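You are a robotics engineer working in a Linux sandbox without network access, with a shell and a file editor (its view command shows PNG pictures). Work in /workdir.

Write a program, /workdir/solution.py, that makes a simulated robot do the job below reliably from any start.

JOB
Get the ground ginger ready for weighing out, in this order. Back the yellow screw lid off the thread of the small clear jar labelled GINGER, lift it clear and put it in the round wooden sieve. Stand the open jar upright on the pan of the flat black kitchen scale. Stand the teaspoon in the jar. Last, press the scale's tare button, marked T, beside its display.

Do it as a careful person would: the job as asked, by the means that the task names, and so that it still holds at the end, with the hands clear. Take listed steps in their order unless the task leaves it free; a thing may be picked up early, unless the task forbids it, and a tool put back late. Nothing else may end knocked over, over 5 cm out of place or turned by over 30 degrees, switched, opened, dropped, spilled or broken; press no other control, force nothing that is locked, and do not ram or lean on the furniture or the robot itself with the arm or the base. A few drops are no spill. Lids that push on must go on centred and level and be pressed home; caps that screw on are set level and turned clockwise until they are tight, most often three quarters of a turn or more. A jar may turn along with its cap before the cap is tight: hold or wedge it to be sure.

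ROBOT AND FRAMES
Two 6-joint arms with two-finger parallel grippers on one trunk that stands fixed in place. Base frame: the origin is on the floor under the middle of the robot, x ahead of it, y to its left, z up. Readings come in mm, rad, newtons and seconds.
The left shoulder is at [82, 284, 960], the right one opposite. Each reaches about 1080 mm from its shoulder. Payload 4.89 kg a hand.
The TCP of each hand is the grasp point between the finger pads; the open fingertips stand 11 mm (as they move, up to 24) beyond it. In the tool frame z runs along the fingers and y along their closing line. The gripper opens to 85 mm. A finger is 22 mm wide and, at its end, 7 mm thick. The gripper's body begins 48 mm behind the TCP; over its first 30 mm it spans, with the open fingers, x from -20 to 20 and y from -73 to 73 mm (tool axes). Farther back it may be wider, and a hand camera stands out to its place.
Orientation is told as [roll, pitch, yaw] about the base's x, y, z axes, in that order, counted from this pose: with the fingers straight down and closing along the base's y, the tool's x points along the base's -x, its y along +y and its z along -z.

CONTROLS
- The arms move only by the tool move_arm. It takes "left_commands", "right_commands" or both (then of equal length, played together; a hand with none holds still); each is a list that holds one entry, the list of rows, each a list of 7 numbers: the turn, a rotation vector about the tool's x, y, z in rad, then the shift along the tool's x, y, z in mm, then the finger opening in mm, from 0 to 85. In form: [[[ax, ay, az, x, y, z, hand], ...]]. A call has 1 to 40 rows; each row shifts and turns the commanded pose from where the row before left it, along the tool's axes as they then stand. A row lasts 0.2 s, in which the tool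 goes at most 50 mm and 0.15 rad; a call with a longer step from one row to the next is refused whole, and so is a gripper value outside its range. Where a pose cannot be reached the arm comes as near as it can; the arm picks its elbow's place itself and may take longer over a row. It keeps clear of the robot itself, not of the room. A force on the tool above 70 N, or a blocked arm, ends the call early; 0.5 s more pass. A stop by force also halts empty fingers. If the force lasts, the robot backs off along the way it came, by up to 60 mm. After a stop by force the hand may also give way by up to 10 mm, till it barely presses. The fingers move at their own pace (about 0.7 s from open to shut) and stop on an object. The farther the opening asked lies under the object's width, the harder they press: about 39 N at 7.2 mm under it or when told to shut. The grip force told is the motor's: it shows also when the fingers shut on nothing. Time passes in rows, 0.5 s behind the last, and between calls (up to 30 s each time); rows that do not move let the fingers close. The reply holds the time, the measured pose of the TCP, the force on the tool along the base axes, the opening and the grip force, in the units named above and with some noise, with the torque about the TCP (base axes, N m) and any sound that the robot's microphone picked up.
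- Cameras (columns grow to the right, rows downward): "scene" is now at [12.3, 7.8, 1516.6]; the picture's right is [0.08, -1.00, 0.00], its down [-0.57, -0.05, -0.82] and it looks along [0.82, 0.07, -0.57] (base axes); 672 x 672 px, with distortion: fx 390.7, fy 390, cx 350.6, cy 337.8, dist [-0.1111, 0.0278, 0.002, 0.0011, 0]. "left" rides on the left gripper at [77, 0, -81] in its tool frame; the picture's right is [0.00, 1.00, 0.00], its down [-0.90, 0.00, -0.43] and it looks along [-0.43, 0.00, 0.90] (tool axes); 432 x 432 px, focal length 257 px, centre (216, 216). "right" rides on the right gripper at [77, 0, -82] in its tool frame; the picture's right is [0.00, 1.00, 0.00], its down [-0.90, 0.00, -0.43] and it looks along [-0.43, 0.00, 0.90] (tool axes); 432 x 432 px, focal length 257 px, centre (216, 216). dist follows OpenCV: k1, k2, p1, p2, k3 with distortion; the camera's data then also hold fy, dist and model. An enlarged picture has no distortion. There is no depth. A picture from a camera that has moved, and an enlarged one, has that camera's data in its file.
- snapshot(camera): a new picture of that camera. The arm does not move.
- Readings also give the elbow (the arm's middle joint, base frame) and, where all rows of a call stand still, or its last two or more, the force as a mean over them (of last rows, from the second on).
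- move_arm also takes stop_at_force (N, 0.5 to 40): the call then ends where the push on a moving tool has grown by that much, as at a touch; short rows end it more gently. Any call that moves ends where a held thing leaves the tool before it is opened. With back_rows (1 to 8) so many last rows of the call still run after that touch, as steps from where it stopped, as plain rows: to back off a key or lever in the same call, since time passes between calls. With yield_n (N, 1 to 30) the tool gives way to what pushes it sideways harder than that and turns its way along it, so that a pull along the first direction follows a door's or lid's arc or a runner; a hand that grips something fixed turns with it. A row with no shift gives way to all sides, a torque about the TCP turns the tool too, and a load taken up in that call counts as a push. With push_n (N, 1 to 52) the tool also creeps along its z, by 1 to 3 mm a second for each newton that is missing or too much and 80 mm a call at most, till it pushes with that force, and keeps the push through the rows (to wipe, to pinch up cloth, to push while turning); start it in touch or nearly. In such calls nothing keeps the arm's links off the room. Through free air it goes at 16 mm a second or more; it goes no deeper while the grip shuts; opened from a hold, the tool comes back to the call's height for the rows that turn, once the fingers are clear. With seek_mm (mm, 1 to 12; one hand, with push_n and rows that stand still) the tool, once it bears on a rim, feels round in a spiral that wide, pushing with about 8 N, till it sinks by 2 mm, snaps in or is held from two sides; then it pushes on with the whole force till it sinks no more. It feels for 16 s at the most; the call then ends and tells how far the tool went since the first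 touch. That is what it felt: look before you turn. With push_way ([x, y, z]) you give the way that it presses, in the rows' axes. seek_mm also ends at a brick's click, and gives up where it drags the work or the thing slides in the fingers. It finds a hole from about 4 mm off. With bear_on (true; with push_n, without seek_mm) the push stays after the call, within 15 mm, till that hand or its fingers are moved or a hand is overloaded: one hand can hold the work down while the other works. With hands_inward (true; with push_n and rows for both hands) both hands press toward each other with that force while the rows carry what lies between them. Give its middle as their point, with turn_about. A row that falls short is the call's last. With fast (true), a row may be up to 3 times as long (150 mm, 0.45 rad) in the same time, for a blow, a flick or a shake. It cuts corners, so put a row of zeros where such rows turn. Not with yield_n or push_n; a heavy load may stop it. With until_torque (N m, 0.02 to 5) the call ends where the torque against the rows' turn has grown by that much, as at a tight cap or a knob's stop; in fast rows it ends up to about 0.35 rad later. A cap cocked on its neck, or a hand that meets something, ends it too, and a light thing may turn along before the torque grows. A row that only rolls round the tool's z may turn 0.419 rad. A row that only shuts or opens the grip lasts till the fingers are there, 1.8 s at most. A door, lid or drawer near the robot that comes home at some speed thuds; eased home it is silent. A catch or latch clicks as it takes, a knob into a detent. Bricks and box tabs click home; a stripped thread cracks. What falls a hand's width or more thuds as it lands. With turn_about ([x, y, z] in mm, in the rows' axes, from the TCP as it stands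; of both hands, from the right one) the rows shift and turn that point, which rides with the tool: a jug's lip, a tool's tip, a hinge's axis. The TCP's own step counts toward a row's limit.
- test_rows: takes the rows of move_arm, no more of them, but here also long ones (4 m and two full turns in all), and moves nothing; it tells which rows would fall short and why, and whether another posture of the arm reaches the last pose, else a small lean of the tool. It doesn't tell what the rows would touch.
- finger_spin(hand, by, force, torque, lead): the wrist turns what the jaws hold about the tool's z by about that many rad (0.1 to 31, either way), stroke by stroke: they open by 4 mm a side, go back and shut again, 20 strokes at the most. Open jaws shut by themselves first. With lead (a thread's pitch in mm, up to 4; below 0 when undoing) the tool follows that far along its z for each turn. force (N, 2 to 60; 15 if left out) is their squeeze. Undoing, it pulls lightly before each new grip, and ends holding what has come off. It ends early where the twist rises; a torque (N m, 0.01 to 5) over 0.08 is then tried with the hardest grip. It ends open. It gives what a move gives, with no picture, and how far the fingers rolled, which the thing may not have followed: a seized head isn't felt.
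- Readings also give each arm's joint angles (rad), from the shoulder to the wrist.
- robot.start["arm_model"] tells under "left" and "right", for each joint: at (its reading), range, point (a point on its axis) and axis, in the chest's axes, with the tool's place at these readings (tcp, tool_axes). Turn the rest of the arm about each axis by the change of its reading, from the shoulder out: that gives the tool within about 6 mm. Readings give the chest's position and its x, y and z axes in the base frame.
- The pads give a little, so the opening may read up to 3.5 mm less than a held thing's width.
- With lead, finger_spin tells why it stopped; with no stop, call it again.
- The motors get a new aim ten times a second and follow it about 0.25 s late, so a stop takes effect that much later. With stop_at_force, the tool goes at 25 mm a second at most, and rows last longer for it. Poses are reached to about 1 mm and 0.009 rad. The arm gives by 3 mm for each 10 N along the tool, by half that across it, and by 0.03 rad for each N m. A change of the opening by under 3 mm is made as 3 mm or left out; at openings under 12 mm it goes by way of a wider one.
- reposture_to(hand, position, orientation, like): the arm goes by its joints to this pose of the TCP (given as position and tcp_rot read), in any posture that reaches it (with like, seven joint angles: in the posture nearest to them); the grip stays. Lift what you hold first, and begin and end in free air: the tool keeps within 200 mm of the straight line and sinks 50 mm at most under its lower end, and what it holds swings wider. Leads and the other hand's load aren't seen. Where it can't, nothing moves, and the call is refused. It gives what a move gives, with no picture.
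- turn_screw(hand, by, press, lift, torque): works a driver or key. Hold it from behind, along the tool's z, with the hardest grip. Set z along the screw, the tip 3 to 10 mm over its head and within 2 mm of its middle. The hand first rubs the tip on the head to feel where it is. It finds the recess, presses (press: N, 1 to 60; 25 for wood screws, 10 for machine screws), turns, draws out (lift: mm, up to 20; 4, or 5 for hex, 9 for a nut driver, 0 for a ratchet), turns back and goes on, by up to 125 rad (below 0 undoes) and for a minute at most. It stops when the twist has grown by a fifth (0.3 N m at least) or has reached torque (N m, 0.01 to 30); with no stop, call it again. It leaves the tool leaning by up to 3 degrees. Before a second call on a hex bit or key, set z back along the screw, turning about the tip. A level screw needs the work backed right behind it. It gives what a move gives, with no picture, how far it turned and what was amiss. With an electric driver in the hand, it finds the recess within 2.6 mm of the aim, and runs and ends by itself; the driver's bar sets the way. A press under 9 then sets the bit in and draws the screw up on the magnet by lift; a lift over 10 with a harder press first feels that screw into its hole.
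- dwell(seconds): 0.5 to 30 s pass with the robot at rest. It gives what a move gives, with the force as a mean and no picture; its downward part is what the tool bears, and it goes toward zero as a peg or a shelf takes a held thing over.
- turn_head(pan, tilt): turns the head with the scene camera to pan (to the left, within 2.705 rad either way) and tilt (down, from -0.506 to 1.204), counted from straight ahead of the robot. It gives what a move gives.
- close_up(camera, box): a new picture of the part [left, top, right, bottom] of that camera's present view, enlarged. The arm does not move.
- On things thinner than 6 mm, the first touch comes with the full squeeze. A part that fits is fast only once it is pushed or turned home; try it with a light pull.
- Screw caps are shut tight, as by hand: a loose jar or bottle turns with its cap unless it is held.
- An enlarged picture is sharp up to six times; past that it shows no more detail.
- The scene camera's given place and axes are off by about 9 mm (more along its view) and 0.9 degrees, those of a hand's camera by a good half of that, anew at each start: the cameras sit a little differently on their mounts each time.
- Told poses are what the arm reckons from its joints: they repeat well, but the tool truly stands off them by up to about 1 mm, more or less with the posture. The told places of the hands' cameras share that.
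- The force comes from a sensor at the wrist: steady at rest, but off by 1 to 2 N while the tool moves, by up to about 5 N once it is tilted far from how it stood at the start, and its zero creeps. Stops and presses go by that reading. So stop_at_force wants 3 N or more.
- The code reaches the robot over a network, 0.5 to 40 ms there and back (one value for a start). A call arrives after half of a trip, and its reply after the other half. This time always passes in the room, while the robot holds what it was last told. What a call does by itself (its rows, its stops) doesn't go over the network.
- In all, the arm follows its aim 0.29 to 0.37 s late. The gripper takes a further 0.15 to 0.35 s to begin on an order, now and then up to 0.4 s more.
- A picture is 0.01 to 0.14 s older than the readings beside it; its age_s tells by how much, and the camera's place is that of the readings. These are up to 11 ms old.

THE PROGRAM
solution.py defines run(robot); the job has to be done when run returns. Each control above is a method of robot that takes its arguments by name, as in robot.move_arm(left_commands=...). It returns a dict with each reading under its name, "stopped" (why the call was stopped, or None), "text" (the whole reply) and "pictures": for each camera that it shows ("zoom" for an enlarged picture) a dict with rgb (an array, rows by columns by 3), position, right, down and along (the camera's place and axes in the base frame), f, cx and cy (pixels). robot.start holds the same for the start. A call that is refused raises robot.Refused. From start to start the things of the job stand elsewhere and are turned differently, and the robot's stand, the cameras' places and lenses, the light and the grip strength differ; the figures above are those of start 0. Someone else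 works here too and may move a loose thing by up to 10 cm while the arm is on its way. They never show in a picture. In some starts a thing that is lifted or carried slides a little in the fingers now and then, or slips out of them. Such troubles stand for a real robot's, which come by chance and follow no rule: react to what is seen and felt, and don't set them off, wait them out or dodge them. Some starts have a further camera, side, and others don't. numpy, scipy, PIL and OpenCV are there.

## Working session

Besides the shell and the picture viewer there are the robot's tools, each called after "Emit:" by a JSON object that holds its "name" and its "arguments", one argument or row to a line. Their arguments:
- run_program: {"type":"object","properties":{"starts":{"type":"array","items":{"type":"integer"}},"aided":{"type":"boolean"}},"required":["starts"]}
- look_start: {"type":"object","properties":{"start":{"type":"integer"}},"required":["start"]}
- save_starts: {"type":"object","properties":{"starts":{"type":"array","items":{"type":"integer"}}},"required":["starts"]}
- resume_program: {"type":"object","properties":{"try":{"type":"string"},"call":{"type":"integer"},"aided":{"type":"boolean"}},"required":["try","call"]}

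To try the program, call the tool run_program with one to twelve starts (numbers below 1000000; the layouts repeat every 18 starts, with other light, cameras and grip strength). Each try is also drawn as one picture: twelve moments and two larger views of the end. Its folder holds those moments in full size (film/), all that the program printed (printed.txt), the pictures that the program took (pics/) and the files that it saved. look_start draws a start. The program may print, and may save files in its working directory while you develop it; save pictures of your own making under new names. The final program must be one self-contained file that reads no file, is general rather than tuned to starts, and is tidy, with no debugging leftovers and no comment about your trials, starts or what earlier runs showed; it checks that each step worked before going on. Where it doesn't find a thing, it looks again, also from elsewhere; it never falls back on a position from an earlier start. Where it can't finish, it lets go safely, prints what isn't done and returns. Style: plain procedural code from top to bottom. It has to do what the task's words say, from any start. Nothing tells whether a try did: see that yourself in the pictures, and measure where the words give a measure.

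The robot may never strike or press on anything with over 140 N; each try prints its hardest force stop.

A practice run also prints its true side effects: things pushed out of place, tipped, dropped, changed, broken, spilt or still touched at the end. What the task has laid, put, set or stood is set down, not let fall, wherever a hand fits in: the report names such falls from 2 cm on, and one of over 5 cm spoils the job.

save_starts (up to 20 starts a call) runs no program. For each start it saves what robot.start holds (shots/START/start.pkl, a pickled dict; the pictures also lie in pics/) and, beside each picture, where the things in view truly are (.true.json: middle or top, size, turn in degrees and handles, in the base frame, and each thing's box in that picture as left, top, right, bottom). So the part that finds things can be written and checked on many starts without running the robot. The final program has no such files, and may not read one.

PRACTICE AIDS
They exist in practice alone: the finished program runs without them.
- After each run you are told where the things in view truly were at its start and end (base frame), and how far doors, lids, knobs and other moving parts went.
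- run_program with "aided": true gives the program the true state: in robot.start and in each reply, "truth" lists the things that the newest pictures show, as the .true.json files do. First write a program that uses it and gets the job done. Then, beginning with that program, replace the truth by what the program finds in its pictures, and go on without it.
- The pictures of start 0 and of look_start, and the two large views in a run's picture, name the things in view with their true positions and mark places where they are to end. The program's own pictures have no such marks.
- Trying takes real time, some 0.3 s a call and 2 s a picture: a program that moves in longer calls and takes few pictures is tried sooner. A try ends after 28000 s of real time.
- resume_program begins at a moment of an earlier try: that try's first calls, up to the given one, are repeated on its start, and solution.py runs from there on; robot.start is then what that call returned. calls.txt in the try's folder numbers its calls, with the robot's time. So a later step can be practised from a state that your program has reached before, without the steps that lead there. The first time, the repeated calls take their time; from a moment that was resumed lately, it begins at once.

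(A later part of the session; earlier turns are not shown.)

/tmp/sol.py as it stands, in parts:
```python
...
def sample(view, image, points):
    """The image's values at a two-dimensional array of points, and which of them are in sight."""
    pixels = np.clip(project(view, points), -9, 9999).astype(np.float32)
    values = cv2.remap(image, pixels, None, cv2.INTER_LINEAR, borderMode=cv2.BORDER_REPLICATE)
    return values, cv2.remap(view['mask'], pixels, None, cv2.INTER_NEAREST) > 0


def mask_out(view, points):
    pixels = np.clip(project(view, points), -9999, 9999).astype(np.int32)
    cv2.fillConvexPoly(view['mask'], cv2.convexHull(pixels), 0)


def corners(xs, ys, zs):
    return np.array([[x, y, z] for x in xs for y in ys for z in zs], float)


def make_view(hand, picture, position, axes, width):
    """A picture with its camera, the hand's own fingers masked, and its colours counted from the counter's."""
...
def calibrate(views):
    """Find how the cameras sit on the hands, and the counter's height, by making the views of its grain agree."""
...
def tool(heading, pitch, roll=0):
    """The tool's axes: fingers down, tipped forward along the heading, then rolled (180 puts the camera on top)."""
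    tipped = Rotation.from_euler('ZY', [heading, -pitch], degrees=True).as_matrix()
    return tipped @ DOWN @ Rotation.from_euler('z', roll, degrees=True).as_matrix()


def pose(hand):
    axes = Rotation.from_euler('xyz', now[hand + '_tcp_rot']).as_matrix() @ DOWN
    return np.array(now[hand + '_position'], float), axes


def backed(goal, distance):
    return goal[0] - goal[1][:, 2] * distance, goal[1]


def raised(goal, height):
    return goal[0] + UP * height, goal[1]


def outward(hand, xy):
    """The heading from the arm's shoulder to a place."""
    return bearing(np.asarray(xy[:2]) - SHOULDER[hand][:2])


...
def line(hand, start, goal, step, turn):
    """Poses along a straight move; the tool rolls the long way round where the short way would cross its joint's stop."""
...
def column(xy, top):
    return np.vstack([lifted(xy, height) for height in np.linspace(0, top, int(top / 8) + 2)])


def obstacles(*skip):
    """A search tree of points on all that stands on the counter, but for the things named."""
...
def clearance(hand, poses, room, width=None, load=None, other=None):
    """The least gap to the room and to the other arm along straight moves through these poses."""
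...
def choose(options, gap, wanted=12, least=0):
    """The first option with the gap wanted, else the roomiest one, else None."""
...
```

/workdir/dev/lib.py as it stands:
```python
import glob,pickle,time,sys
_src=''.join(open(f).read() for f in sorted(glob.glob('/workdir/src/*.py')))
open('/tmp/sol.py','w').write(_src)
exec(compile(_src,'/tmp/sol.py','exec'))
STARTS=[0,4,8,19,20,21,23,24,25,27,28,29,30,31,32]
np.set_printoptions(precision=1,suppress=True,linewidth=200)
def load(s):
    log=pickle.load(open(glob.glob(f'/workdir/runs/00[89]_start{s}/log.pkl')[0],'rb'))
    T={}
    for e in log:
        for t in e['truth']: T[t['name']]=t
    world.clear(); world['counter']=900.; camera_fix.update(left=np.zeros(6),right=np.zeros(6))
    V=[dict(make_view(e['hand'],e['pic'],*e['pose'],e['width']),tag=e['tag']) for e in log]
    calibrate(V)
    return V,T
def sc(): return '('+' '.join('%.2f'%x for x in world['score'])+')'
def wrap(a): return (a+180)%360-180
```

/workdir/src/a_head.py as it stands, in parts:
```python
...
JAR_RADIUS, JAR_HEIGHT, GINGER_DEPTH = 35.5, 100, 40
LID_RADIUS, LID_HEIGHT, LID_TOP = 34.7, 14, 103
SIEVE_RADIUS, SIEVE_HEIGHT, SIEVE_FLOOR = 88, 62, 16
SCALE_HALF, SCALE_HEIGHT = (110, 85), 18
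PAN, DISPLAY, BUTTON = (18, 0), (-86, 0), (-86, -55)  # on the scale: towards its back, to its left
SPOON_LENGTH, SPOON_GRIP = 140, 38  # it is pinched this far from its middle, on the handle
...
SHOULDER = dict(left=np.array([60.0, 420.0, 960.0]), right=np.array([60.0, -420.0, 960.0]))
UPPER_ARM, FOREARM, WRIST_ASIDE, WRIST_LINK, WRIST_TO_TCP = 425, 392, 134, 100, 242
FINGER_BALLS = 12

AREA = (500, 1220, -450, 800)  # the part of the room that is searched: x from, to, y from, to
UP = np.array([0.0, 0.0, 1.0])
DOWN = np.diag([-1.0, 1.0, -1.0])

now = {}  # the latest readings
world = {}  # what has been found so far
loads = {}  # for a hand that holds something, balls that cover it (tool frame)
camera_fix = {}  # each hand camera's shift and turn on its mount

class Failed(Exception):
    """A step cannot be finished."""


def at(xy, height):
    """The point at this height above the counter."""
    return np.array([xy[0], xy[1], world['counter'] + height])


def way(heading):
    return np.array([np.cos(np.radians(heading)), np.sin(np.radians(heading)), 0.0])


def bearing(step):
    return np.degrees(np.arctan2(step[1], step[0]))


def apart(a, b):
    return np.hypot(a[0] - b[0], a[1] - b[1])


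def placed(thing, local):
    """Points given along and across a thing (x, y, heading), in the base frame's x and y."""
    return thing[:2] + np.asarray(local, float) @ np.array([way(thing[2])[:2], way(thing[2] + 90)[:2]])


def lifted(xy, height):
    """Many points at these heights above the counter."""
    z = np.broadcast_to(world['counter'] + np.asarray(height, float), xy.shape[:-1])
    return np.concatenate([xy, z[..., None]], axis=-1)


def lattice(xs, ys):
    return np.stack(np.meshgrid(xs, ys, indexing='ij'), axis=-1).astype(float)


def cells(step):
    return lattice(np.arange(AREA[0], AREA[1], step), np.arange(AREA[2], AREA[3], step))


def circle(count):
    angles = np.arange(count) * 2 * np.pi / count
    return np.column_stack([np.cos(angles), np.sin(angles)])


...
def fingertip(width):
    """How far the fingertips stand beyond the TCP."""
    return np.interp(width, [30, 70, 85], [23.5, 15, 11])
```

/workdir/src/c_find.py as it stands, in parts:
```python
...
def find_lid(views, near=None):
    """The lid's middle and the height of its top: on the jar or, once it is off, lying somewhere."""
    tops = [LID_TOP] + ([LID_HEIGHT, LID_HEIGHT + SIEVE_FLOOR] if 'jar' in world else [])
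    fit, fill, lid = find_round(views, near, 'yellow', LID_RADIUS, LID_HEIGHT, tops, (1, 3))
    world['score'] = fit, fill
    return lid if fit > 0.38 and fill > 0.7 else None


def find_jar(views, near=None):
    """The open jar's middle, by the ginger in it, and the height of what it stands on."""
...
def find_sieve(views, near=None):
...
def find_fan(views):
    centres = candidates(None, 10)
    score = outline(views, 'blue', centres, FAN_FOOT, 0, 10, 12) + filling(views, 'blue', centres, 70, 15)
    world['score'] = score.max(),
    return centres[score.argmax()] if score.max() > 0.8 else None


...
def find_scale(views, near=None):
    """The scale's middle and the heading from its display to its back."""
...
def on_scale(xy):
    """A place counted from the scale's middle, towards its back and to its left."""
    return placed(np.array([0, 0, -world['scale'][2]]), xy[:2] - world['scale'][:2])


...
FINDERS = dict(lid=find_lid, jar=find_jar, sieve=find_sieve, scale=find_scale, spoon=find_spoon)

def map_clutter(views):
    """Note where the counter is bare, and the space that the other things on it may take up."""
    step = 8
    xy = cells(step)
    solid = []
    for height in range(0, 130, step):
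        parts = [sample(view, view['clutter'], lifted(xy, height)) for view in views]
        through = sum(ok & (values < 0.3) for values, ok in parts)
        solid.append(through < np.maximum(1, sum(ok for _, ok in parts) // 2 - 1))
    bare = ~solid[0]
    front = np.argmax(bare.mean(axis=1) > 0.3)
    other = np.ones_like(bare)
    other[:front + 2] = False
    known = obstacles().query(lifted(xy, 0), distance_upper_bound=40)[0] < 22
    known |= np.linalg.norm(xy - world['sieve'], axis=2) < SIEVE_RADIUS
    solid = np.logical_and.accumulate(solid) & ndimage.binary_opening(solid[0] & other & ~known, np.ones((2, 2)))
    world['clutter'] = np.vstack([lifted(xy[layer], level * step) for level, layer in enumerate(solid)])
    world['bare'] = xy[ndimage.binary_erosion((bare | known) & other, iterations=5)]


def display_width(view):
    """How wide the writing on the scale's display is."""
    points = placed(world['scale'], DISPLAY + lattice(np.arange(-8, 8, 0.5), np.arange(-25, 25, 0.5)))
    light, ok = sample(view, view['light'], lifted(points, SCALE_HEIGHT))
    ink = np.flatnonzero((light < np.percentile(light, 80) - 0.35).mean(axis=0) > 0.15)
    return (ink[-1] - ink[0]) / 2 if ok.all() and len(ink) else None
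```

View /workdir/dev/t.png

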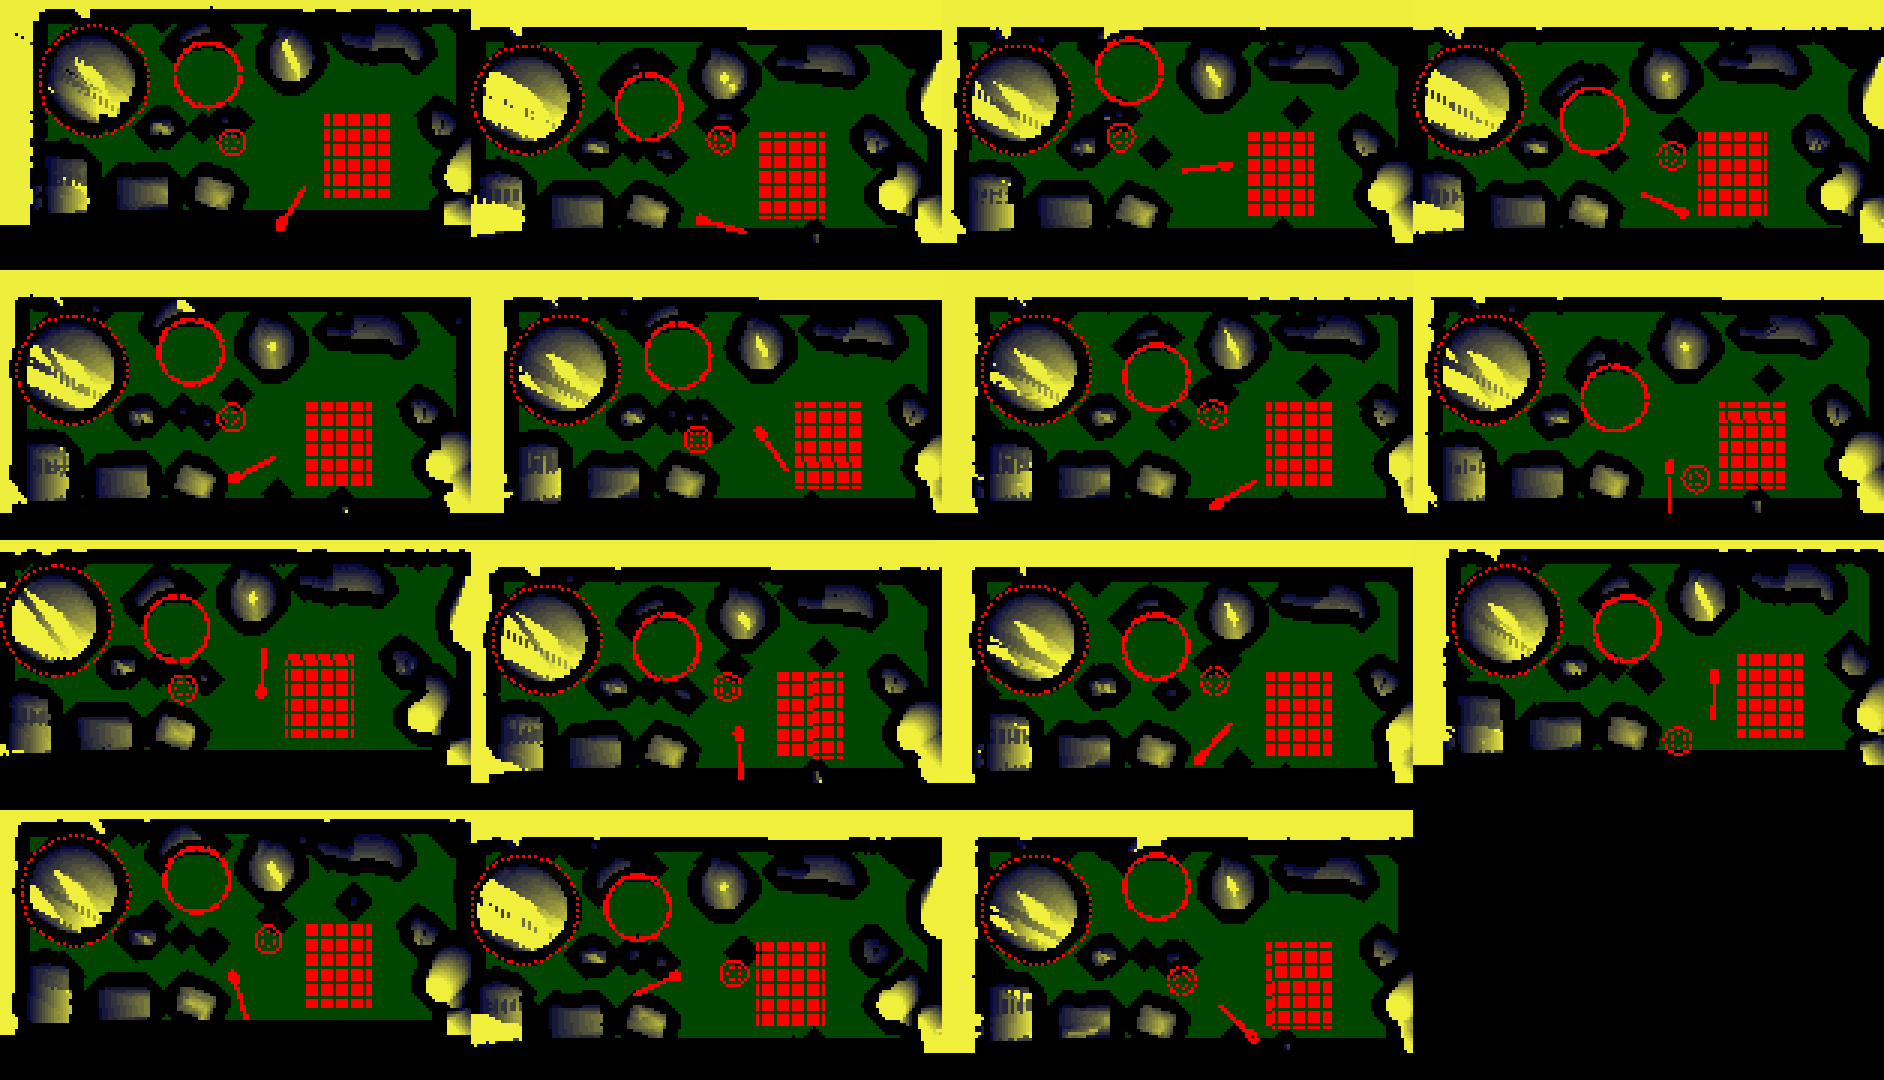

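```bash
cd /workdir; python - <<'E'
f='src/c_find.py'; s=open(f).read()
a=s.index('def map_clutter')
s=s[:a]+'''def map_clutter(views):
    """Note where the counter is bare, and the space that the other things on it may take up."""
    step = 8
    xy = cells(step)
    solid = []
    for height in range(0, 130, step):
        parts = [sample(view, view['clutter'], lifted(xy, height)) for view in views]
        through = sum(ok & (values < 0.3) for values, ok in parts)
        solid.append(through < np.maximum(1, sum(ok for _, ok in parts) // 2 - 1))
    solid = np.logical_and.accumulate(solid)
    counter = xy[..., 0] > xy[np.argmax(solid[0].mean(axis=1) < 0.7), 0, 0] + step
    known = obstacles('fan').query(lifted(xy, 0), distance_upper_bound=40)[0] < 22
    known |= np.linalg.norm(xy - world['sieve'], axis=2) < SIEVE_RADIUS
    standing = ndimage.binary_opening(solid[2] & counter & ~known, np.ones((2, 2)))
    solid &= ndimage.binary_dilation(standing, iterations=2) & counter & ~known
    skin = solid & ~ndimage.binary_erosion(solid, border_value=1)
    skin[-1] = solid[-1]
    world['clutter'] = np.vstack([lifted(xy[layer], level * step) for level, layer in enumerate(skin)])
    world['bare'] = xy[ndimage.distance_transform_edt(counter & ~solid[0]) * step > 50]


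def display_width(view):
    """How wide the writing on the scale's display is."""
    points = placed(world['scale'], DISPLAY + lattice(np.arange(-8, 8, 0.5), np.arange(-25, 25, 0.5)))
    light, ok = sample(view, view['light'], lifted(points, SCALE_HEIGHT))
    ink = np.flatnonzero((light < np.percentile(light, [4, 80]).mean()).mean(axis=0) > 0.15)
    return (ink[-1] - ink[0]) / 2 if ok.all() and len(ink) else np.inf


'''
open(f,'w').write(s)
f='src/a_head.py'; s=open(f).read()
s=s.replace('''    """A step cannot be finished."""
''','''    """A step cannot be finished."""


class Slipped(Failed):
    """A held thing has left the fingers."""
''')
s=s.replace("camera_fix = {}","opening = {}  # the opening that each hand was last told\ncamera_fix = {}")
open(f,'w').write(s)
E
cat > src/f_move.py <<'E'
# ---------------------------------------------------------------- moving and looking

def send(robot, hand, rows, **options):
    """Play the rows; True if they were stopped early."""
    for first in range(0, len(rows), 40):
        width = now[hand + '_width']
        now.update(robot.move_arm(**{hand + '_commands': [rows[first:first + 40]]}, **options))
        if hand in loads and now[hand + '_width'] < width - 4:
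            del loads[hand]
            raise Slipped(f'the {hand} hand lost what it held')
        if now['stopped']:
            return True
    return False


def grip(robot, hand, width):
    """Open or shut the fingers and tell where they stopped."""
    loads.pop(hand, None)
    opening[hand] = width
    send(robot, hand, [[0, 0, 0, 0, 0, 0, width]])
    return now[hand + '_width']


def hold(hand, points, radius):
    """Note that the hand now carries something that balls round these points cover."""
    position, axes = pose(hand)
    loads[hand] = np.column_stack([(points - position) @ axes, np.full(len(points), radius)])


def move(robot, hand, goal, step=40, touch=None):
    """Go straight to a pose. With touch, stop where the force has grown by that much, and tell whether it did."""
    positions, frames = line(hand, pose(hand), goal, step, 0.135)
    turns = Rotation.from_matrix(frames[:-1].transpose(0, 2, 1) @ frames[1:]).as_rotvec()
    shifts = np.einsum('nij,ni->nj', frames[:-1], np.diff(positions, axis=0))
    rows = np.column_stack([turns, shifts, np.full(len(turns), opening[hand])]).tolist()
    if touch:
        return send(robot, hand, rows, stop_at_force=touch)
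    if send(robot, hand, rows) or np.linalg.norm(pose(hand)[0] - goal[0]) > 10:
        raise Failed(f'the {hand} hand was held up on its way')
    return False


def travel(robot, hand, goal, step=40):
    """Go to a pose through free air: straight, or over the things in between."""
    start, room = pose(hand), obstacles()
    routes = [[start, goal]]
    for height in (150, 200, 250, 300):
        first, last = (raised(end, max(world['counter'] + height - end[0][2], 0)) for end in (start, goal))
        middle = at((start[0] + goal[0]) / 2, height)
        middle -= way(outward(hand, middle)) * max(apart(middle, SHOULDER[hand]) - 650, 0)
        routes += [[start, first, last, goal], [start, (middle, start[1]), (middle, goal[1]), goal]]
    route = choose(routes, lambda route: clearance(hand, route, room), wanted=25, least=-15)
    if route is None:
        raise Failed(f'no free way for the {hand} hand')
    for end in route[1:]:
        if np.linalg.norm(end[0] - pose(hand)[0]) > 2 or np.abs(end[1] - pose(hand)[1]).max() > 0.02:
            move(robot, hand, end, step)


def rest(robot, hand):
    """Take the hand up and back, out of the other one's way."""
    goal = (at((560, 380), 300), tool(20, 25, 180)) if hand == 'left' else (at((520, -300), 300), tool(10, 60, 180))
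    travel(robot, hand, goal)


def look(robot, hand):
    now.update(robot.snapshot(camera=hand))
    position, axes = pose(hand)
    view = make_view(hand, now['pictures'][hand], position, axes, now[hand + '_width'])
    if hand in loads:
        cover = loads[hand][:, None, :3] + corners([-1, 1], [-1, 1], [-1, 1]) * loads[hand][:, None, 3:]
        mask_out(view, position + cover.reshape(-1, 3) @ axes.T)
    return view


def look_down_at(robot, target, distance=300, other=None):
    """Bring the left camera over a point and take a picture."""
    options = []
    for pitch in (25, 40, 55, 70):
        for turn in (25, -25, 50, -50):
            axes = tool(outward('left', target) + turn, pitch, 180)
            options.append((target - axes @ (CAMERA_PLACE + distance * CAMERA_ALONG), axes))
    room = obstacles()
    goal = choose(options, lambda goal: clearance('left', [goal, goal], room, other=other), wanted=40)
    if goal is not None:
        travel(robot, 'left', goal)
    return look(robot, 'left')


def search(robot, name):
    """Find a thing afresh: look where it was last, and then from other places over the counter."""
    spots = [(700, 150), (850, 300), (800, -50), (680, 380), (950, 100), (680, -150)]
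    for spot in ([world[name]] if name in world else []) + spots:
        world.pop(name, None) if name == 'spoon' else None
        found = FINDERS[name]([look_down_at(robot, at(spot, 0), 340)])
        if found is not None:
            world[name] = found
            return
    raise Failed(f'the {name} is not to be seen')


def close_in(robot, hand, name, goal, stages, watcher=None):
    """Bring the hand along its fingers to a pose at a thing, looking at every stage.

    Gives the pose as corrected by the last look. Where the thing is no longer in its place, the hand backs out,
    the thing is found again and None is given.
    """
    planned = world[name]
    travel(robot, hand, backed(goal, stages[0]))
    for stage in stages:
        shift = np.r_[world[name][:2] - planned[:2], 0]
        bumped = stage != stages[0] and move(robot, hand, backed((goal[0] + shift, goal[1]), stage), touch=10)
        seen = FINDERS[name]([look(robot, watcher or hand)], world[name])
        if bumped or seen is None or differ(seen, world[name]):
            move(robot, hand, backed(pose(hand), stages[0] - stage), 20)
            seen = FINDERS[name]([look(robot, watcher or hand)], world[name])
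            if seen is None:
                search(robot, name)
            else:
                world[name] = seen
            return None
        world[name] = seen
    return goal[0] + np.r_[world[name][:2] - planned[:2], 0], goal[1]


def differ(a, b):
    """Whether two sightings are too far apart to be of a thing that has stayed put."""
    return apart(a, b) > 7 or np.any(np.abs((a[2:] - b[2:] + 180) % 360 - 180) > 7)


def set_down(robot, hand, goal, spare=20):
    """Lower what is held along a straight line to a pose, and on by the spare depth till it rests."""
    if not move(robot, hand, goal, 4, touch=5) and not move(robot, hand, raised(goal, -spare), 3, touch=5):
        raise Failed(f'the {hand} hand feels nothing under what it holds')


E
cat > src/g_job.py <<'E'
# ---------------------------------------------------------------- the job

def survey(robot):
    """Look over the counter with both hands, set up their cameras and find everything."""
    move(robot, 'left', (at((600, 340), 330), tool(15, 0)))
    views = [look(robot, 'left')]
    orientation = Rotation.from_matrix(tool(10, 45, 180) @ DOWN).as_euler('xyz')
    now.update(robot.reposture_to(hand='right', position=at((570, -260), 320).tolist(), orientation=orientation.tolist(),
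                                  like=WRIST_UP))
    views.append(look(robot, 'right'))
    for xy, height, angles in (((700, -120), 250, (40, 45, 230)), ((600, -40), 270, (35, 60, 165))):
        move(robot, 'right', (at(xy, height), tool(*angles)))
        views.append(look(robot, 'right'))
    move(robot, 'right', (at((520, -300), 300), tool(10, 60, 180)))
    for xy, height, angles in (((690, 260), 290, (-75, 0)), ((700, 130), 250, (-170, -25)), ((800, 280), 260, (-165, -35))):
        move(robot, 'left', (at(xy, height), tool(*angles)))
        views.append(look(robot, 'left'))
    calibrate(views)
    take_stock(robot, views)


def take_stock(robot, views):
    fan = find_fan(views)
    if fan is not None:
        world['fan'] = fan
    for name in ('lid', 'sieve', 'scale', 'spoon'):
        found = FINDERS[name](views)
        if found is not None:
            world[name] = found
        else:
            search(robot, name)
        if name == 'lid':
            for view in views:
                mask_out(view, column(world['lid'][:2] + circle(16) * (JAR_RADIUS + 3), LID_TOP + 2))
    map_clutter(views)


def side_grip(xy, base, heading):
    """The right hand's pose round the jar."""
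    return at(xy, base + 52), tool(heading, 72, 180)


def lid_grip(xy, heading):
    """The left hand's pose on the lid, straight from above."""
    return at(xy, LID_TOP + 4), tool(heading, 0, 180)


def opening_headings(xy):
    """Headings for the right hand on the jar and the middle of the left hand's strokes; None where they have no room."""
    room = obstacles('lid')

    def gap(headings):
        right = side_grip(xy, 0, headings[0])
        strokes = [lid_grip(xy, headings[1] + turn) for turn in (-STROKE / 2, STROKE / 2)]
        left = [raised(strokes[0], 60), *strokes, raised(strokes[1], 35)]
        return min(clearance('right', [backed(right, 120), right], room, 85, other=PARKED) + 6,
                   clearance('left', left, room, 80, other=right) + 6)

    straight = outward('right', xy)
    return choose([(straight + turn, straight + turn + more) for turn in (0, 10, -10, 20, -20, 30) for more in (0, 12)],
                  gap, wanted=10, least=8)


def top_grips(xy, height):
    """The left hand's poses from above on something round, the most upright first."""
    return [(at(xy, height), tool(outward('left', xy) + turn, pitch, 180))
            for pitch in (0, 12, 22, 32, 42) for turn in (30, 55, -30, 15, -55, 80, -80, -15)]


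def jar_points(xy, base, top):
    return np.vstack([lifted(xy[:2] + circle(10) * (JAR_RADIUS - 8), base + height) for height in np.linspace(8, top - 8, 5)])


def carry_route(hand, goal, room, heights):
    """Up, across and down to a pose, as low as there is room for."""
    start = pose(hand)
    routes = [[raised(start, height), (np.r_[goal[0][:2], start[0][2] + height], goal[1])] for height in heights]
    return choose(routes, lambda route: clearance(hand, route, room), wanted=15, least=-15)


def bring_jar_closer(robot):
    """With the left hand, move the shut jar to a bare spot where both hands can work on it."""
    room = obstacles('lid')
    spots = world['bare'][room.query(lifted(world['bare'], 10))[0] > JAR_RADIUS + 20]
    spots = spots[(np.linalg.norm(spots - world['sieve'], axis=1) > SIEVE_RADIUS + 100) & (np.abs(on_scale(spots)) > SCALE_HALF).any(axis=1)]
    spots = spots[np.maximum(*(np.linalg.norm(spots - SHOULDER[hand][:2], axis=1) - reach for hand, reach in (('left', 790), ('right', 950)))) < 0]
    cost = np.linalg.norm(spots - world['lid'][:2], axis=1) - 2 * np.minimum(room.query(lifted(spots, 10))[0], 90)
    spot = next((spot for spot in spots[np.argsort(cost)][:200:4] if opening_headings(spot) is not None), None)
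    if spot is None:
        raise Failed('there is no free spot where both hands reach the jar')
    shift = np.r_[spot - world['lid'][:2], 0]
    goal = choose(top_grips(world['lid'], LID_TOP - 14), lambda goal: clearance(
        'left', [backed(goal, 110), goal, raised(goal, 50), (goal[0] + shift + 50 * UP, goal[1]), (goal[0] + shift, goal[1]),
                 backed((goal[0] + shift, goal[1]), 110)], room, 85), least=-15)
    if goal is None:
        raise Failed('the jar is out of reach')
    grip(robot, 'left', 85)
    goal = close_in(robot, 'left', 'lid', goal, (110, 70, 40, 0))
    if goal is None:
        return
    move(robot, 'left', goal)
    try:
        if abs(grip(robot, 'left', 0) - 2 * JAR_RADIUS) < 6:
            hold('left', jar_points(world['lid'], 0, LID_TOP), 8)
            goal = np.r_[spot - world['lid'][:2], 0] + pose('left')[0], goal[1]
            for end in carry_route('left', goal, room, (30, 50, 80, 120)) or ():
                move(robot, 'left', end, 20)
            set_down(robot, 'left', goal)
    except Slipped:
        pass
    world['lid'][:2] = (pose('left')[0])[:2]
    grip(robot, 'left', 85)
    move(robot, 'left', backed(pose('left'), 110), 20)
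    seen = find_lid([look(robot, 'left')], world['lid'])
    if seen is None:
        search(robot, 'lid')
    else:
        world['lid'] = seen


def take_jar(robot, name, heading, watcher=None):
    """Close the right hand round the jar; False if it has to be planned again."""
    grip(robot, 'right', 85)
    base = world['jar'][2] if name == 'jar' else 0
    goal = close_in(robot, 'right', name, side_grip(world[name], base, heading), (120, 85, 55, 25, 0), watcher)
    if goal is None:
        return False
    move(robot, 'right', goal)
    if abs(grip(robot, 'right', 0) - 2 * JAR_RADIUS) < 6:
        hold('right', jar_points(pose('right')[0], base, JAR_HEIGHT), 8)
        return True
    let_go(robot, 'right')
    search(robot, name)
    return False


def let_go(robot, hand, width=85, distance=120):
    """Open the fingers and back away along them."""
    grip(robot, hand, width)
    move(robot, hand, backed(pose(hand), distance), 20)


def unscrew_lid(robot):
    for _ in range(8):
        headings = opening_headings(world['lid'])
        if headings is None:
            rest(robot, 'right')
            bring_jar_closer(robot)
            continue
        rest(robot, 'left')
        if take_jar(robot, 'lid', headings[0]):
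            break
    else:
        raise Failed('the jar could not be taken hold of')
    grip(robot, 'left', 85)
    for _ in range(4):
        start = close_in(robot, 'left', 'lid', lid_grip(world['lid'], headings[1] - STROKE / 2), (60, 30))
        if start is not None:
            break
    else:
        raise Failed('the left hand does not get onto the lid')
    if move(robot, 'left', start, touch=10):
        raise Failed('the left hand does not get onto the lid')
    end = start[0], tool(headings[1] + STROKE / 2, 0, 180)
    for stroke in range(16):
        if abs(grip(robot, 'left', 0) - 2 * LID_RADIUS) > 6:
            raise Failed('the left hand does not get a grip on the lid')
        move(robot, 'left', (pose('left')[0], end[1]))
        if stroke >= 2 and not move(robot, 'left', raised(pose('left'), 7), 1.5, touch=6):
            break
        grip(robot, 'left', 80)
        move(robot, 'left', start)
    else:
        raise Failed('the lid does not come off its thread')
    world['jar'] = np.r_[world['lid'][:2], 0]
    hold('left', lifted(pose('left')[0][:2] + circle(10) * (LID_RADIUS - 8), pose('left')[0][2] - world['counter'] - 11), 8)


def pick_up_lid(robot):
    """Pick the lid up from where it has fallen; False if it has to be planned again."""
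    room = obstacles('lid')
    goal = choose(top_grips(world['lid'], world['lid'][2] + 6),
                  lambda goal: clearance('left', [backed(goal, 90), goal, raised(goal, 30)], room, 85), least=-15)
    if goal is None:
        raise Failed('the lid lies out of reach')
    grip(robot, 'left', 85)
    goal = close_in(robot, 'left', 'lid', goal, (90, 55, 25))
    if goal is None:
        return False
    move(robot, 'left', goal, 4, touch=5)
    if abs(grip(robot, 'left', 0) - 2 * LID_RADIUS) < 6:
        hold('left', lifted(world['lid'][:2] + circle(10) * (LID_RADIUS - 8), world['lid'][2] - 7), 8)
        return True
    let_go(robot, 'left', distance=90)
    search(robot, 'lid')
    return False


def lower_lid_into_sieve(robot):
    """Lay the held lid on the sieve's mesh; False if it has to be planned again."""
    room = obstacles()
    options = []
    for _, axes in top_grips(world['sieve'], 0):
        lid = loads['left'][:, :3] @ axes.T
        options.append((at(world['sieve'] - lid.mean(axis=0)[:2], SIEVE_FLOOR + 7 - lid[:, 2].min()), axes))
    goal = choose(options, lambda goal: clearance('left', [backed(goal, 130), goal], room, 80), least=-15)
    if goal is None:
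        raise Failed('the sieve is out of reach')
    goal = close_in(robot, 'left', 'sieve', goal, (130, 95, 65))
    if goal is None:
        return False
    set_down(robot, 'left', goal)
    if pose('left')[0][2] > goal[0][2] + 22:
        move(robot, 'left', backed(goal, 130), 20)
        return False
    let_go(robot, 'left', 80, 130)
    return True


def lay_lid_in_sieve(robot):
    for _ in range(10):
        try:
            if 'left' not in loads and not pick_up_lid(robot):
                continue
            if 'lid' in world:
                del world['lid']
                move(robot, 'left', raised(pose('left'), 28), 10)
            if not lower_lid_into_sieve(robot):
                continue
        except Slipped:
            grip(robot, 'left', 85)
        world['lid'] = np.r_[pose('left')[0][:2], 0]
        view = look(robot, 'left')
        lid, sieve = find_lid([view]), find_sieve([view], world['sieve'])
        if lid is None or sieve is None:
            search(robot, 'sieve')
            search(robot, 'lid')
        else:
            world.update(lid=lid, sieve=sieve)
        if apart(world['lid'], world['sieve']) < SIEVE_RADIUS - LID_RADIUS + 5:
            return
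        if 'right' in loads:
            let_go(robot, 'right')
            rest(robot, 'right')
    raise Failed('the lid does not get into the sieve')


def carry_jar_to_pan(robot):
    room = obstacles('jar', 'scale')
    base = world['jar'][2]
    for _ in range(4):
        pan = placed(world['scale'], PAN)
        goal = choose([side_grip(pan, SCALE_HEIGHT, outward('right', pan) + turn) for turn in (0, 10, -10, 20, 30)],
                      lambda goal: clearance('right', [raised(goal, 25), goal, backed(goal, 120)], room, 85, other=PARKED), least=-15)
        if goal is None:
            raise Failed('the scale is out of reach')
        height = goal[0][2] - pose('right')[0][2]
        route = carry_route('right', goal, room, height + np.array([22, 40, 70]))
        if route is None:
            raise Failed('there is no free way for the jar')
        for end in route:
            move(robot, 'right', end, 15)
        seen = find_scale([look(robot, 'left')], world['scale'])
        if seen is None or not differ(seen, world['scale']):
            break
        world['scale'] = seen
    set_down(robot, 'right', goal)


def stand_jar_on_scale(robot):
    for _ in range(8):
        if 'right' not in loads:
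            look_down_at(robot, at(world['jar'], GINGER_DEPTH), 330)
            room = obstacles('jar')
            straight = outward('right', world['jar'])
            heading = choose(straight + np.array([0, 10, -10, 20, -20, 30]), lambda heading: clearance(
                'right', [backed(side_grip(world['jar'], world['jar'][2], heading), back) for back in (120, 0)], room, 85), 5, -10)
            if heading is None:
                raise Failed('the open jar is out of reach')
            if not take_jar(robot, 'jar', heading, 'left'):
                continue
        pan = placed(world['scale'], PAN)
        seen = find_scale([look_down_at(robot, at(pan, 0), 400, side_grip(pan, 70, outward('right', pan)))], world['scale'])
        if seen is not None:
            world['scale'] = seen
        try:
            carry_jar_to_pan(robot)
        except Slipped:
            pass
        world['jar'] = np.r_[pose('right')[0][:2], SCALE_HEIGHT]
        let_go(robot, 'right')
        rest(robot, 'right')
        search(robot, 'jar')
        if apart(world['jar'], placed(world['scale'], PAN)) < 28:
            return
    raise Failed('the jar does not get onto the pan')


def spoon_grip(spoon, lean, skew=0):
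    """The left hand's pose with its fingertips on the counter beside the handle, leaning away from the bowl."""
    axes = tool(spoon[2] + 180 + skew, -lean)
    return at(placed(spoon, [-SPOON_GRIP, 0]), 0) - axes @ [-6 * np.sign(lean), 0, fingertip(30)] + UP * 5 * abs(axes[2, 0]), axes


def spoon_grips(spoon, leans, room, least):
    return choose([spoon_grip(spoon, lean, skew) for skew in (0, 12, -12) for lean in leans],
                  lambda goal: clearance('left', [backed(goal, 90), goal, raised(goal, 40)], room, 30), wanted=8, least=least)


def pick_up_spoon(robot, goal):
    """Pinch the spoon's handle and lift it; False if it has to be planned again."""
    grip(robot, 'left', 30)
    goal = close_in(robot, 'left', 'spoon', goal, (90, 60, 35, 12))
    if goal is None:
        return False
    move(robot, 'left', raised(goal, -6), 2, touch=4)
    move(robot, 'left', raised(pose('left'), 1.5))
    if not 4 < grip(robot, 'left', 0) < 13:
        let_go(robot, 'left', 30, 90)
        search(robot, 'spoon')
        return False
    position, axes = pose('left')
    pinch = position + axes[:, 2] * 21
    heading = bearing(np.cross(axes[:, 1], UP)) + 180
    hold('left', lifted(pinch[:2] + np.linspace(-24, 96, 11)[:, None] * way(heading)[:2], 8), 12)
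    move(robot, 'left', raised(pose('left'), 40), 10)
    return True


def lay_spoon_closer(robot):
    """Move the spoon, held anyhow, to a bare spot where it can be taken the right way."""
    room = obstacles('spoon')
    goal = spoon_grips(world['spoon'], (10, -10, -20, -30, -40), room, -20)
    if goal is None:
        raise Failed('the spoon is out of reach')
    lean = np.degrees(np.arcsin(goal[1][:, 2] @ way(world['spoon'][2])))
    spots = world['bare'][np.linalg.norm(world['bare'] - SHOULDER['left'][:2], axis=1) < 740]
    spots = spots[(np.linalg.norm(spots - world['sieve'], axis=1) > SIEVE_RADIUS) & (np.abs(on_scale(spots)) > SCALE_HALF).any(axis=1)]
    spots = spots[np.argsort(-room.query(lifted(spots, 5))[0])][:60:3]
    places = [np.r_[spot, outward('left', spot) + turn] for spot in spots for turn in (120, -120, 80, -80, 40, -40)]
    place = choose(places, lambda place: min(
        room.query(lifted(placed(place, [[-70, 0], [0, 0], [70, 0]]), 5))[0].min() - 15,
        *(clearance('left', [backed(end, 90), end], room, 30) for end in (spoon_grip(place, lean), spoon_grip(place, 25)))))
    if place is None:
        raise Failed('there is no free spot for the spoon')
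    if pick_up_spoon(robot, goal):
        del world['spoon']
        goal = spoon_grip(place, lean)
        travel(robot, 'left', raised(goal, 30))
        set_down(robot, 'left', goal)
        let_go(robot, 'left', 30, 90)
        world['spoon'] = place


def lower_spoon_into_jar(robot):
    """Stand the held spoon in the jar, bowl down; False if it has to be planned again."""
    ends = loads['left'][[0, -1], :3]
    towards_bowl = (ends[1] - ends[0]) / np.linalg.norm(ends[1] - ends[0])
    tip = ends[1] + 12 * towards_bowl
    pitch = np.degrees(np.arctan2(towards_bowl[0], towards_bowl[2]))
    room, foot = obstacles('jar', 'scale'), at(world['jar'], world['jar'][2] + 13)
    options = [tool(outward('left', foot) + turn, pitch) for turn in (0, -15, 15, -30, 30)]
    goal = choose([(foot - axes @ tip, axes) for axes in options],
                  lambda goal: clearance('left', [raised(goal, 120), goal, backed(goal, 100)], room, 60))
    if goal is None:
        raise Failed('the spoon cannot be brought over the jar')
    travel(robot, 'left', raised(goal, 120))
    look(robot, 'left')
    seen = find_jar([look(robot, 'right')], world['jar'])
    move(robot, 'left', goal, touch=4)
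    look(robot, 'left')
    look(robot, 'right')
    if pose('left')[0][2] > goal[0][2] + 35:
        move(robot, 'left', raised(goal, 120), 20)
        return False
    grip(robot, 'left', 30)
    let_go(robot, 'left', 60, 100)
    return True


def stand_spoon_in_jar(robot):
    for _ in range(10):
        try:
            if 'left' not in loads:
                goal = spoon_grips(world['spoon'], (25, 33, 18, 42), obstacles('spoon'), -20)
                if goal is None:
                    lay_spoon_closer(robot)
                    continue
                if not pick_up_spoon(robot, goal):
                    continue
                del world['spoon']
            if lower_spoon_into_jar(robot):
                look(robot, 'left')
                look(robot, 'right')
                look_down_at(robot, at(world['jar'], 60), 300)
                return
        except Slipped:
            world['spoon'] = np.r_[pose('left')[0][:2], 0]
            search(robot, 'spoon')
    raise Failed('the spoon does not get into the jar')


def press_tare(robot):
    rest(robot, 'left')
    grip(robot, 'right', 0)
    for attempt in range(6):
        button, room = placed(world['scale'], BUTTON), obstacles('scale')
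        options = [tool(outward('right', button) + turn, pitch, 180) for pitch in (35, 45) for turn in (0, -15, 15, 30)]
        goal = choose([(at(button, SCALE_HEIGHT + 3) - axes @ [-9, 0, 23], axes) for axes in options],
                      lambda goal: clearance('right', [backed(goal, 110), goal], room, 1))
        if goal is None:
            raise Failed('the tare button is out of reach')
        goal = close_in(robot, 'right', 'scale', goal, (110,))
        if goal is None:
            continue
        before = display_width(look(robot, 'right'))
        move(robot, 'right', raised(goal, 12), 20)
        move(robot, 'right', raised(goal, -10), 1.5, touch=6 + attempt)
        move(robot, 'right', raised(goal, 12), 10)
        move(robot, 'right', backed(goal, 110), 20)
        after = display_width(look(robot, 'right'))
        print('display', before, after)
        if after < 34:
            return
    raise Failed('the display does not show 0 g')


def withdraw(robot):
    """Set down whatever is still held, let go and take both hands away."""
    for hand in ('left', 'right'):
        try:
            if hand in loads:
                move(robot, hand, raised(pose(hand), -300), touch=5)
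            if opening[hand] == 0 and now[hand + '_width'] > 3:
                let_go(robot, hand, distance=60)
            rest(robot, hand)
        except (Failed, robot.Refused) as trouble:
            print(f'The {hand} hand stays where it is: {trouble}.')


def run(robot):
    now.update(robot.start)
    world['counter'] = 900.0  # a worktop's usual height, until it is measured
    for hand in ('left', 'right'):
        camera_fix[hand], opening[hand] = np.zeros(6), 85
    steps = [(survey, 'find the things'), (unscrew_lid, 'unscrew the lid'), (lay_lid_in_sieve, 'put the lid in the sieve'),
             (stand_jar_on_scale, 'stand the jar on the scale'), (stand_spoon_in_jar, 'stand the spoon in the jar'),
             (press_tare, 'press the tare button')]
    for number, (step, words) in enumerate(steps):
        try:
            step(robot)
        except (Failed, robot.Refused) as trouble:
            print(f'Not done: {", ".join(words for _, words in steps[number:])} ({trouble}).')
            break
        print(f'Done: {words}.')
    withdraw(robot)
E
python - <<'E'
f='/workdir/src/a_head.py'; s=open(f).read()
s=s.replace("FINGER_BALLS = 12\n","""FINGER_BALLS = 12
CAMERA_PLACE, CAMERA_ALONG = np.array([77.0, 0.0, -81.0]), np.array([-0.43, 0.0, 0.9])  # in the tool frame
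WRIST_UP = [0.1, 0.1, 0.0, 1.7, -0.5, -1.57, 0.0]  # a posture that keeps the right wrist above a level tool
PARKED = np.array([300.0, 700.0, 1300.0]), np.diag([-1.0, 1.0, -1.0])
STROKE = 60
""")
open(f,'w').write(s)
f='/workdir/src/c_find.py'; s=open(f).read()
s=s.replace("xy[:2] - world['scale'][:2])","xy[..., :2] - world['scale'][:2])")
open(f,'w').write(s)
E
cat > dev/t6.py <<'E'
import lib
from lib import *
s0=pickle.load(open('/workdir/shots/0/start.pkl','rb'))
def setpose(h,g):
    now[h+'_position']=g[0]; now[h+'_tcp_rot']=Rotation.from_matrix(g[1]@DOWN).as_euler('xyz'); now[h+'_width']=85
for s in STARTS:
    V,T=load(s); take_stock(None,V)
    setpose('right',(at((520,-300),300),tool(10,60,180))); setpose('left',(at((560,380),300),tool(20,25,180)))
    t=time.time(); h=opening_headings(world['lid'])
    print(s,world['lid'],h,len(world['clutter']),'%.1f'%(time.time()-t))
E
python dev/t6.py; grep -h "joint angles" runs/009_start19/calls.txt | head -2; head -12 runs/009_start19/calls.txt | cut -c1-260
```

```text
0 [836.2 183.4 103. ] (np.float64(37.85904475326499), np.float64(37.85904475326499)) 10081 0.0
4 [842.5 135.3 103. ] (np.float64(35.36085387293578), np.float64(35.36085387293578)) 10633 0.0
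8 [850.  324.9 103. ] None 11003 0.0
19 [800.5 111.4 103. ] (np.float64(35.66527921947331), np.float64(35.66527921947331)) 10685 0.0
20 [822.  184.2 103. ] (np.float64(38.41329918110695), np.float64(38.41329918110695)) 11352 0.0
21 [764.  198.2 103. ] (np.float64(51.28698737492213), np.float64(51.28698737492213)) 10806 0.0
23 [832.9  80.6 103. ] None 10732 0.1
24 [658.8  46.9 103. ] (np.float64(37.94713197904074), np.float64(37.94713197904074)) 10978 0.0
25 [819.4 314.9 103. ] None 8954 0.0
27 [823.2 118.5 103. ] (np.float64(35.20431446746067), np.float64(35.20431446746067)) 11221 0.0
28 [838.9  72.9 103. ] None 10794 0.0
29 [681.1  94.6 103. ] (np.float64(39.642411947701696), np.float64(39.642411947701696)) 9512 0.0
30 [870.2  85.5 103. ] None 9888 0.0
31 [780.1 100.3 103. ] (np.float64(35.84879636115318), np.float64(35.84879636115318)) 10538 0.0
32 [760.2 161.  103. ] (np.float64(39.68158895126266), np.float64(39.68158895126266)) 11093 0.0
1 1.5 s move_arm
2 1.5 s snapshot
3 5.8 s reposture_to
4 5.8 s snapshot
5 7.6 s move_arm
6 7.7 s snapshot
7 10.2 s move_arm
8 10.3 s snapshot
9 12.3 s move_arm
10 15.6 s move_arm
11 15.6 s snapshot
12 19.1 s move_arm
```

```bash
cd /workdir; df -h . | tail -1; cat > dev/debug.py <<'E'


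# ===== development wrapper (not part of the final program)
import pickle as _pk, traceback as _tb, sys as _sys, copy as _copy
np.set_printoptions(precision=1, suppress=True, linewidth=200)
_LOG, _VIEWS, _N = [], [], [0]
def _log(*a):
    _LOG.append('%3d %6.1f ' % (_N[0], now.get('t', 0)) + ' '.join(str(x) for x in a))
def _where():
    f, names = _sys._getframe(2), []
    while f and f.f_code.co_name not in ('run', '_run'):
        if f.f_code.co_name[0] not in '_<': names.append(f.f_code.co_name)
        f = f.f_back
    return '<'.join(names[:3])
class _Proxy:
    def __init__(s, robot): s._r = robot; s.start = robot.start; s.Refused = robot.Refused
    def __getattr__(s, name):
        def _call(**kw):
            r = getattr(s._r, name)(**kw); _N[0] += 1
            if name != 'snapshot':
                h = 'left' if 'left_commands' in kw or kw.get('hand') == 'left' else 'right'
                heard = [l for l in r['text'].split('\n') if 'heard' in l]
                _log(h[0].upper(), _where(), np.array(r[h + '_position']), 'F', np.array(r[h + '_force']), 'w', r[h + '_width'], (r['stopped'] or '')[:110], *heard)
            return r
        return _call
_TRUE = dict(lid='screw lid of the ginger jar', jar='ginger jar', sieve='drum sieve', scale='kitchen scale', spoon='teaspoon')
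def _wrap_finder(name, fn):
    def _f(views, near=None):
        x = fn(views, near)
        t = [t for t in now.get('truth', []) if t['name'] == _TRUE[name]]
        err = '' if not t else 'true %s tilt %s' % (t[0]['centre'], t[0].get('tilt')) + ('' if x is None else ' err %.1f' % apart(x, t[0]['centre']))
        _log('   find', name, views[0]['hand'], x, ' '.join('%.2f' % v for v in world['score']), err)
        return x
    return _f
for _k in list(FINDERS):
    FINDERS[_k] = globals()['find_' + _k] = _wrap_finder(_k, FINDERS[_k])
_look = look
def look(robot, hand):
    v = _look(robot, hand)
    _VIEWS.append(dict(n=_N[0], hand=hand, pic={k: x for k, x in now['pictures'][hand].items() if k != 'rgb'}, pose=pose(hand), width=now[hand + '_width'],
                       where=_where(), truth=now.get('truth'), loads=_copy.deepcopy(loads), world={k: _copy.deepcopy(x) for k, x in world.items() if k not in ('clutter', 'bare')}))
    return v
_choose = choose
def choose(options, gap, *a, **kw):
    gaps = []
    def _g(o):
        gaps.append(gap(o)); return gaps[-1]
    x = _choose(options, _g, *a, **kw)
    if len(gaps) > 1 or not gaps or gaps[0] < 20: _log('   choose', _where(), 'none' if x is None else '', 'n', len(gaps), 'last %.0f max %.0f' % (gaps[-1], max(gaps)) if gaps else '')
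    return x
_run = run
def run(robot):
    try:
        _run(_Proxy(robot))
    except Exception:
        print(_tb.format_exc()[-1500:])
    open('debug.txt', 'w').write('\n'.join(_LOG) + '\n')
    _pk.dump(dict(views=_VIEWS, fix=camera_fix, world=world), open('views.pkl', 'wb'))
E
cat > dev/build.sh <<'E'
#!/bin/bash
cd /workdir
if [ "$1" = final ]; then cat src/*.py | grep -v "world\['score'\]" > solution.py; else cat src/*.py dev/debug.py > solution.py; fi
python -c "import ast;ast.parse(open('solution.py').read())" && wc -l solution.py
E
chmod +x dev/build.sh; dev/build.sh
```

```text
/dev/vda        252G  1.7G   80G   3% /
1207 solution.py
```

Emit:
{"name": "run_program", "arguments": {
  "starts": [19],
  "aided": true
}}

```text
start 19: the program ran to its end; ended at 75 s after 60 calls; force stops 0; side effects: none; picture: runs/010_start19/film.png
truly, at the start (base frame, mm): ginger jar middle [800.0, 111.0, 950.0], turned -102.0 degrees; screw lid of the ginger jar middle [800.0, 111.0, 996.0], turned -102.0 degrees; drum sieve middle [894.0, 320.0, 931.0], turned 6.0 degrees; kitchen scale pan top [768.0, -50.0, 918.0], turned -90.0 degrees; teaspoon middle [671.0, 130.0, 907.0], turned -116.0 degrees; kitchen scale tare button middle [664.0, -105.0, 919.0], slid to -0.0 (shut 0.0, open 2.0); sponge middle [650.0, 330.0, 916.0]
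truly, at the end (base frame, mm): ginger jar middle [800.0, 111.0, 950.0], turned -102.0 degrees; screw lid of the ginger jar middle [800.0, 111.0, 996.0], turned -102.0 degrees; drum sieve middle [894.0, 320.0, 931.0], turned 6.0 degrees; kitchen scale pan top [768.0, -50.0, 918.0], turned -90.0 degrees; teaspoon middle [671.0, 130.0, 907.0], turned -116.0 degrees; kitchen scale tare button middle [664.0, -105.0, 919.0], slid to -0.0 (shut 0.0, open 2.0); sponge middle [650.0, 330.0, 916.0]; mug middle [680.0, -330.0, 947.0], turned -160.0 degrees; batch card middle [650.0, 520.0, 901.0], turned -88.0 degrees; rubber stamp middle [820.0, 470.0, 939.0], turned -80.0 degrees; kitchen scale middle [750.0, -50.0, 909.0], turned -90.0 degrees; ink pad middle [634.0, 710.0, 906.0], turned 0.0 degrees
truly, parts that move: kitchen scale tare button slides from 0 (shut) to 2 (open) mm: -0 at the start, -0 to -0 on the way, -0 at the end; kettle lid turns from 0 (shut) to 82 (open) degrees: -0 at the start, -0 to -0 on the way, -0 at the end; desk fan vanes turns from 0 (shut) to 180 (open) degrees: 0 at the start, 0 to 0 on the way, 0 at the end; top drawer slides from 0 (shut) to 455 (open) mm: 0 at the start, 0 to 0 on the way, 0 at the end
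Done: find the things.
Not done: unscrew the lid, put the lid in the sieve, stand the jar on the scale, stand the spoon in the jar, press the tare button (the left hand does not get onto the lid).
```

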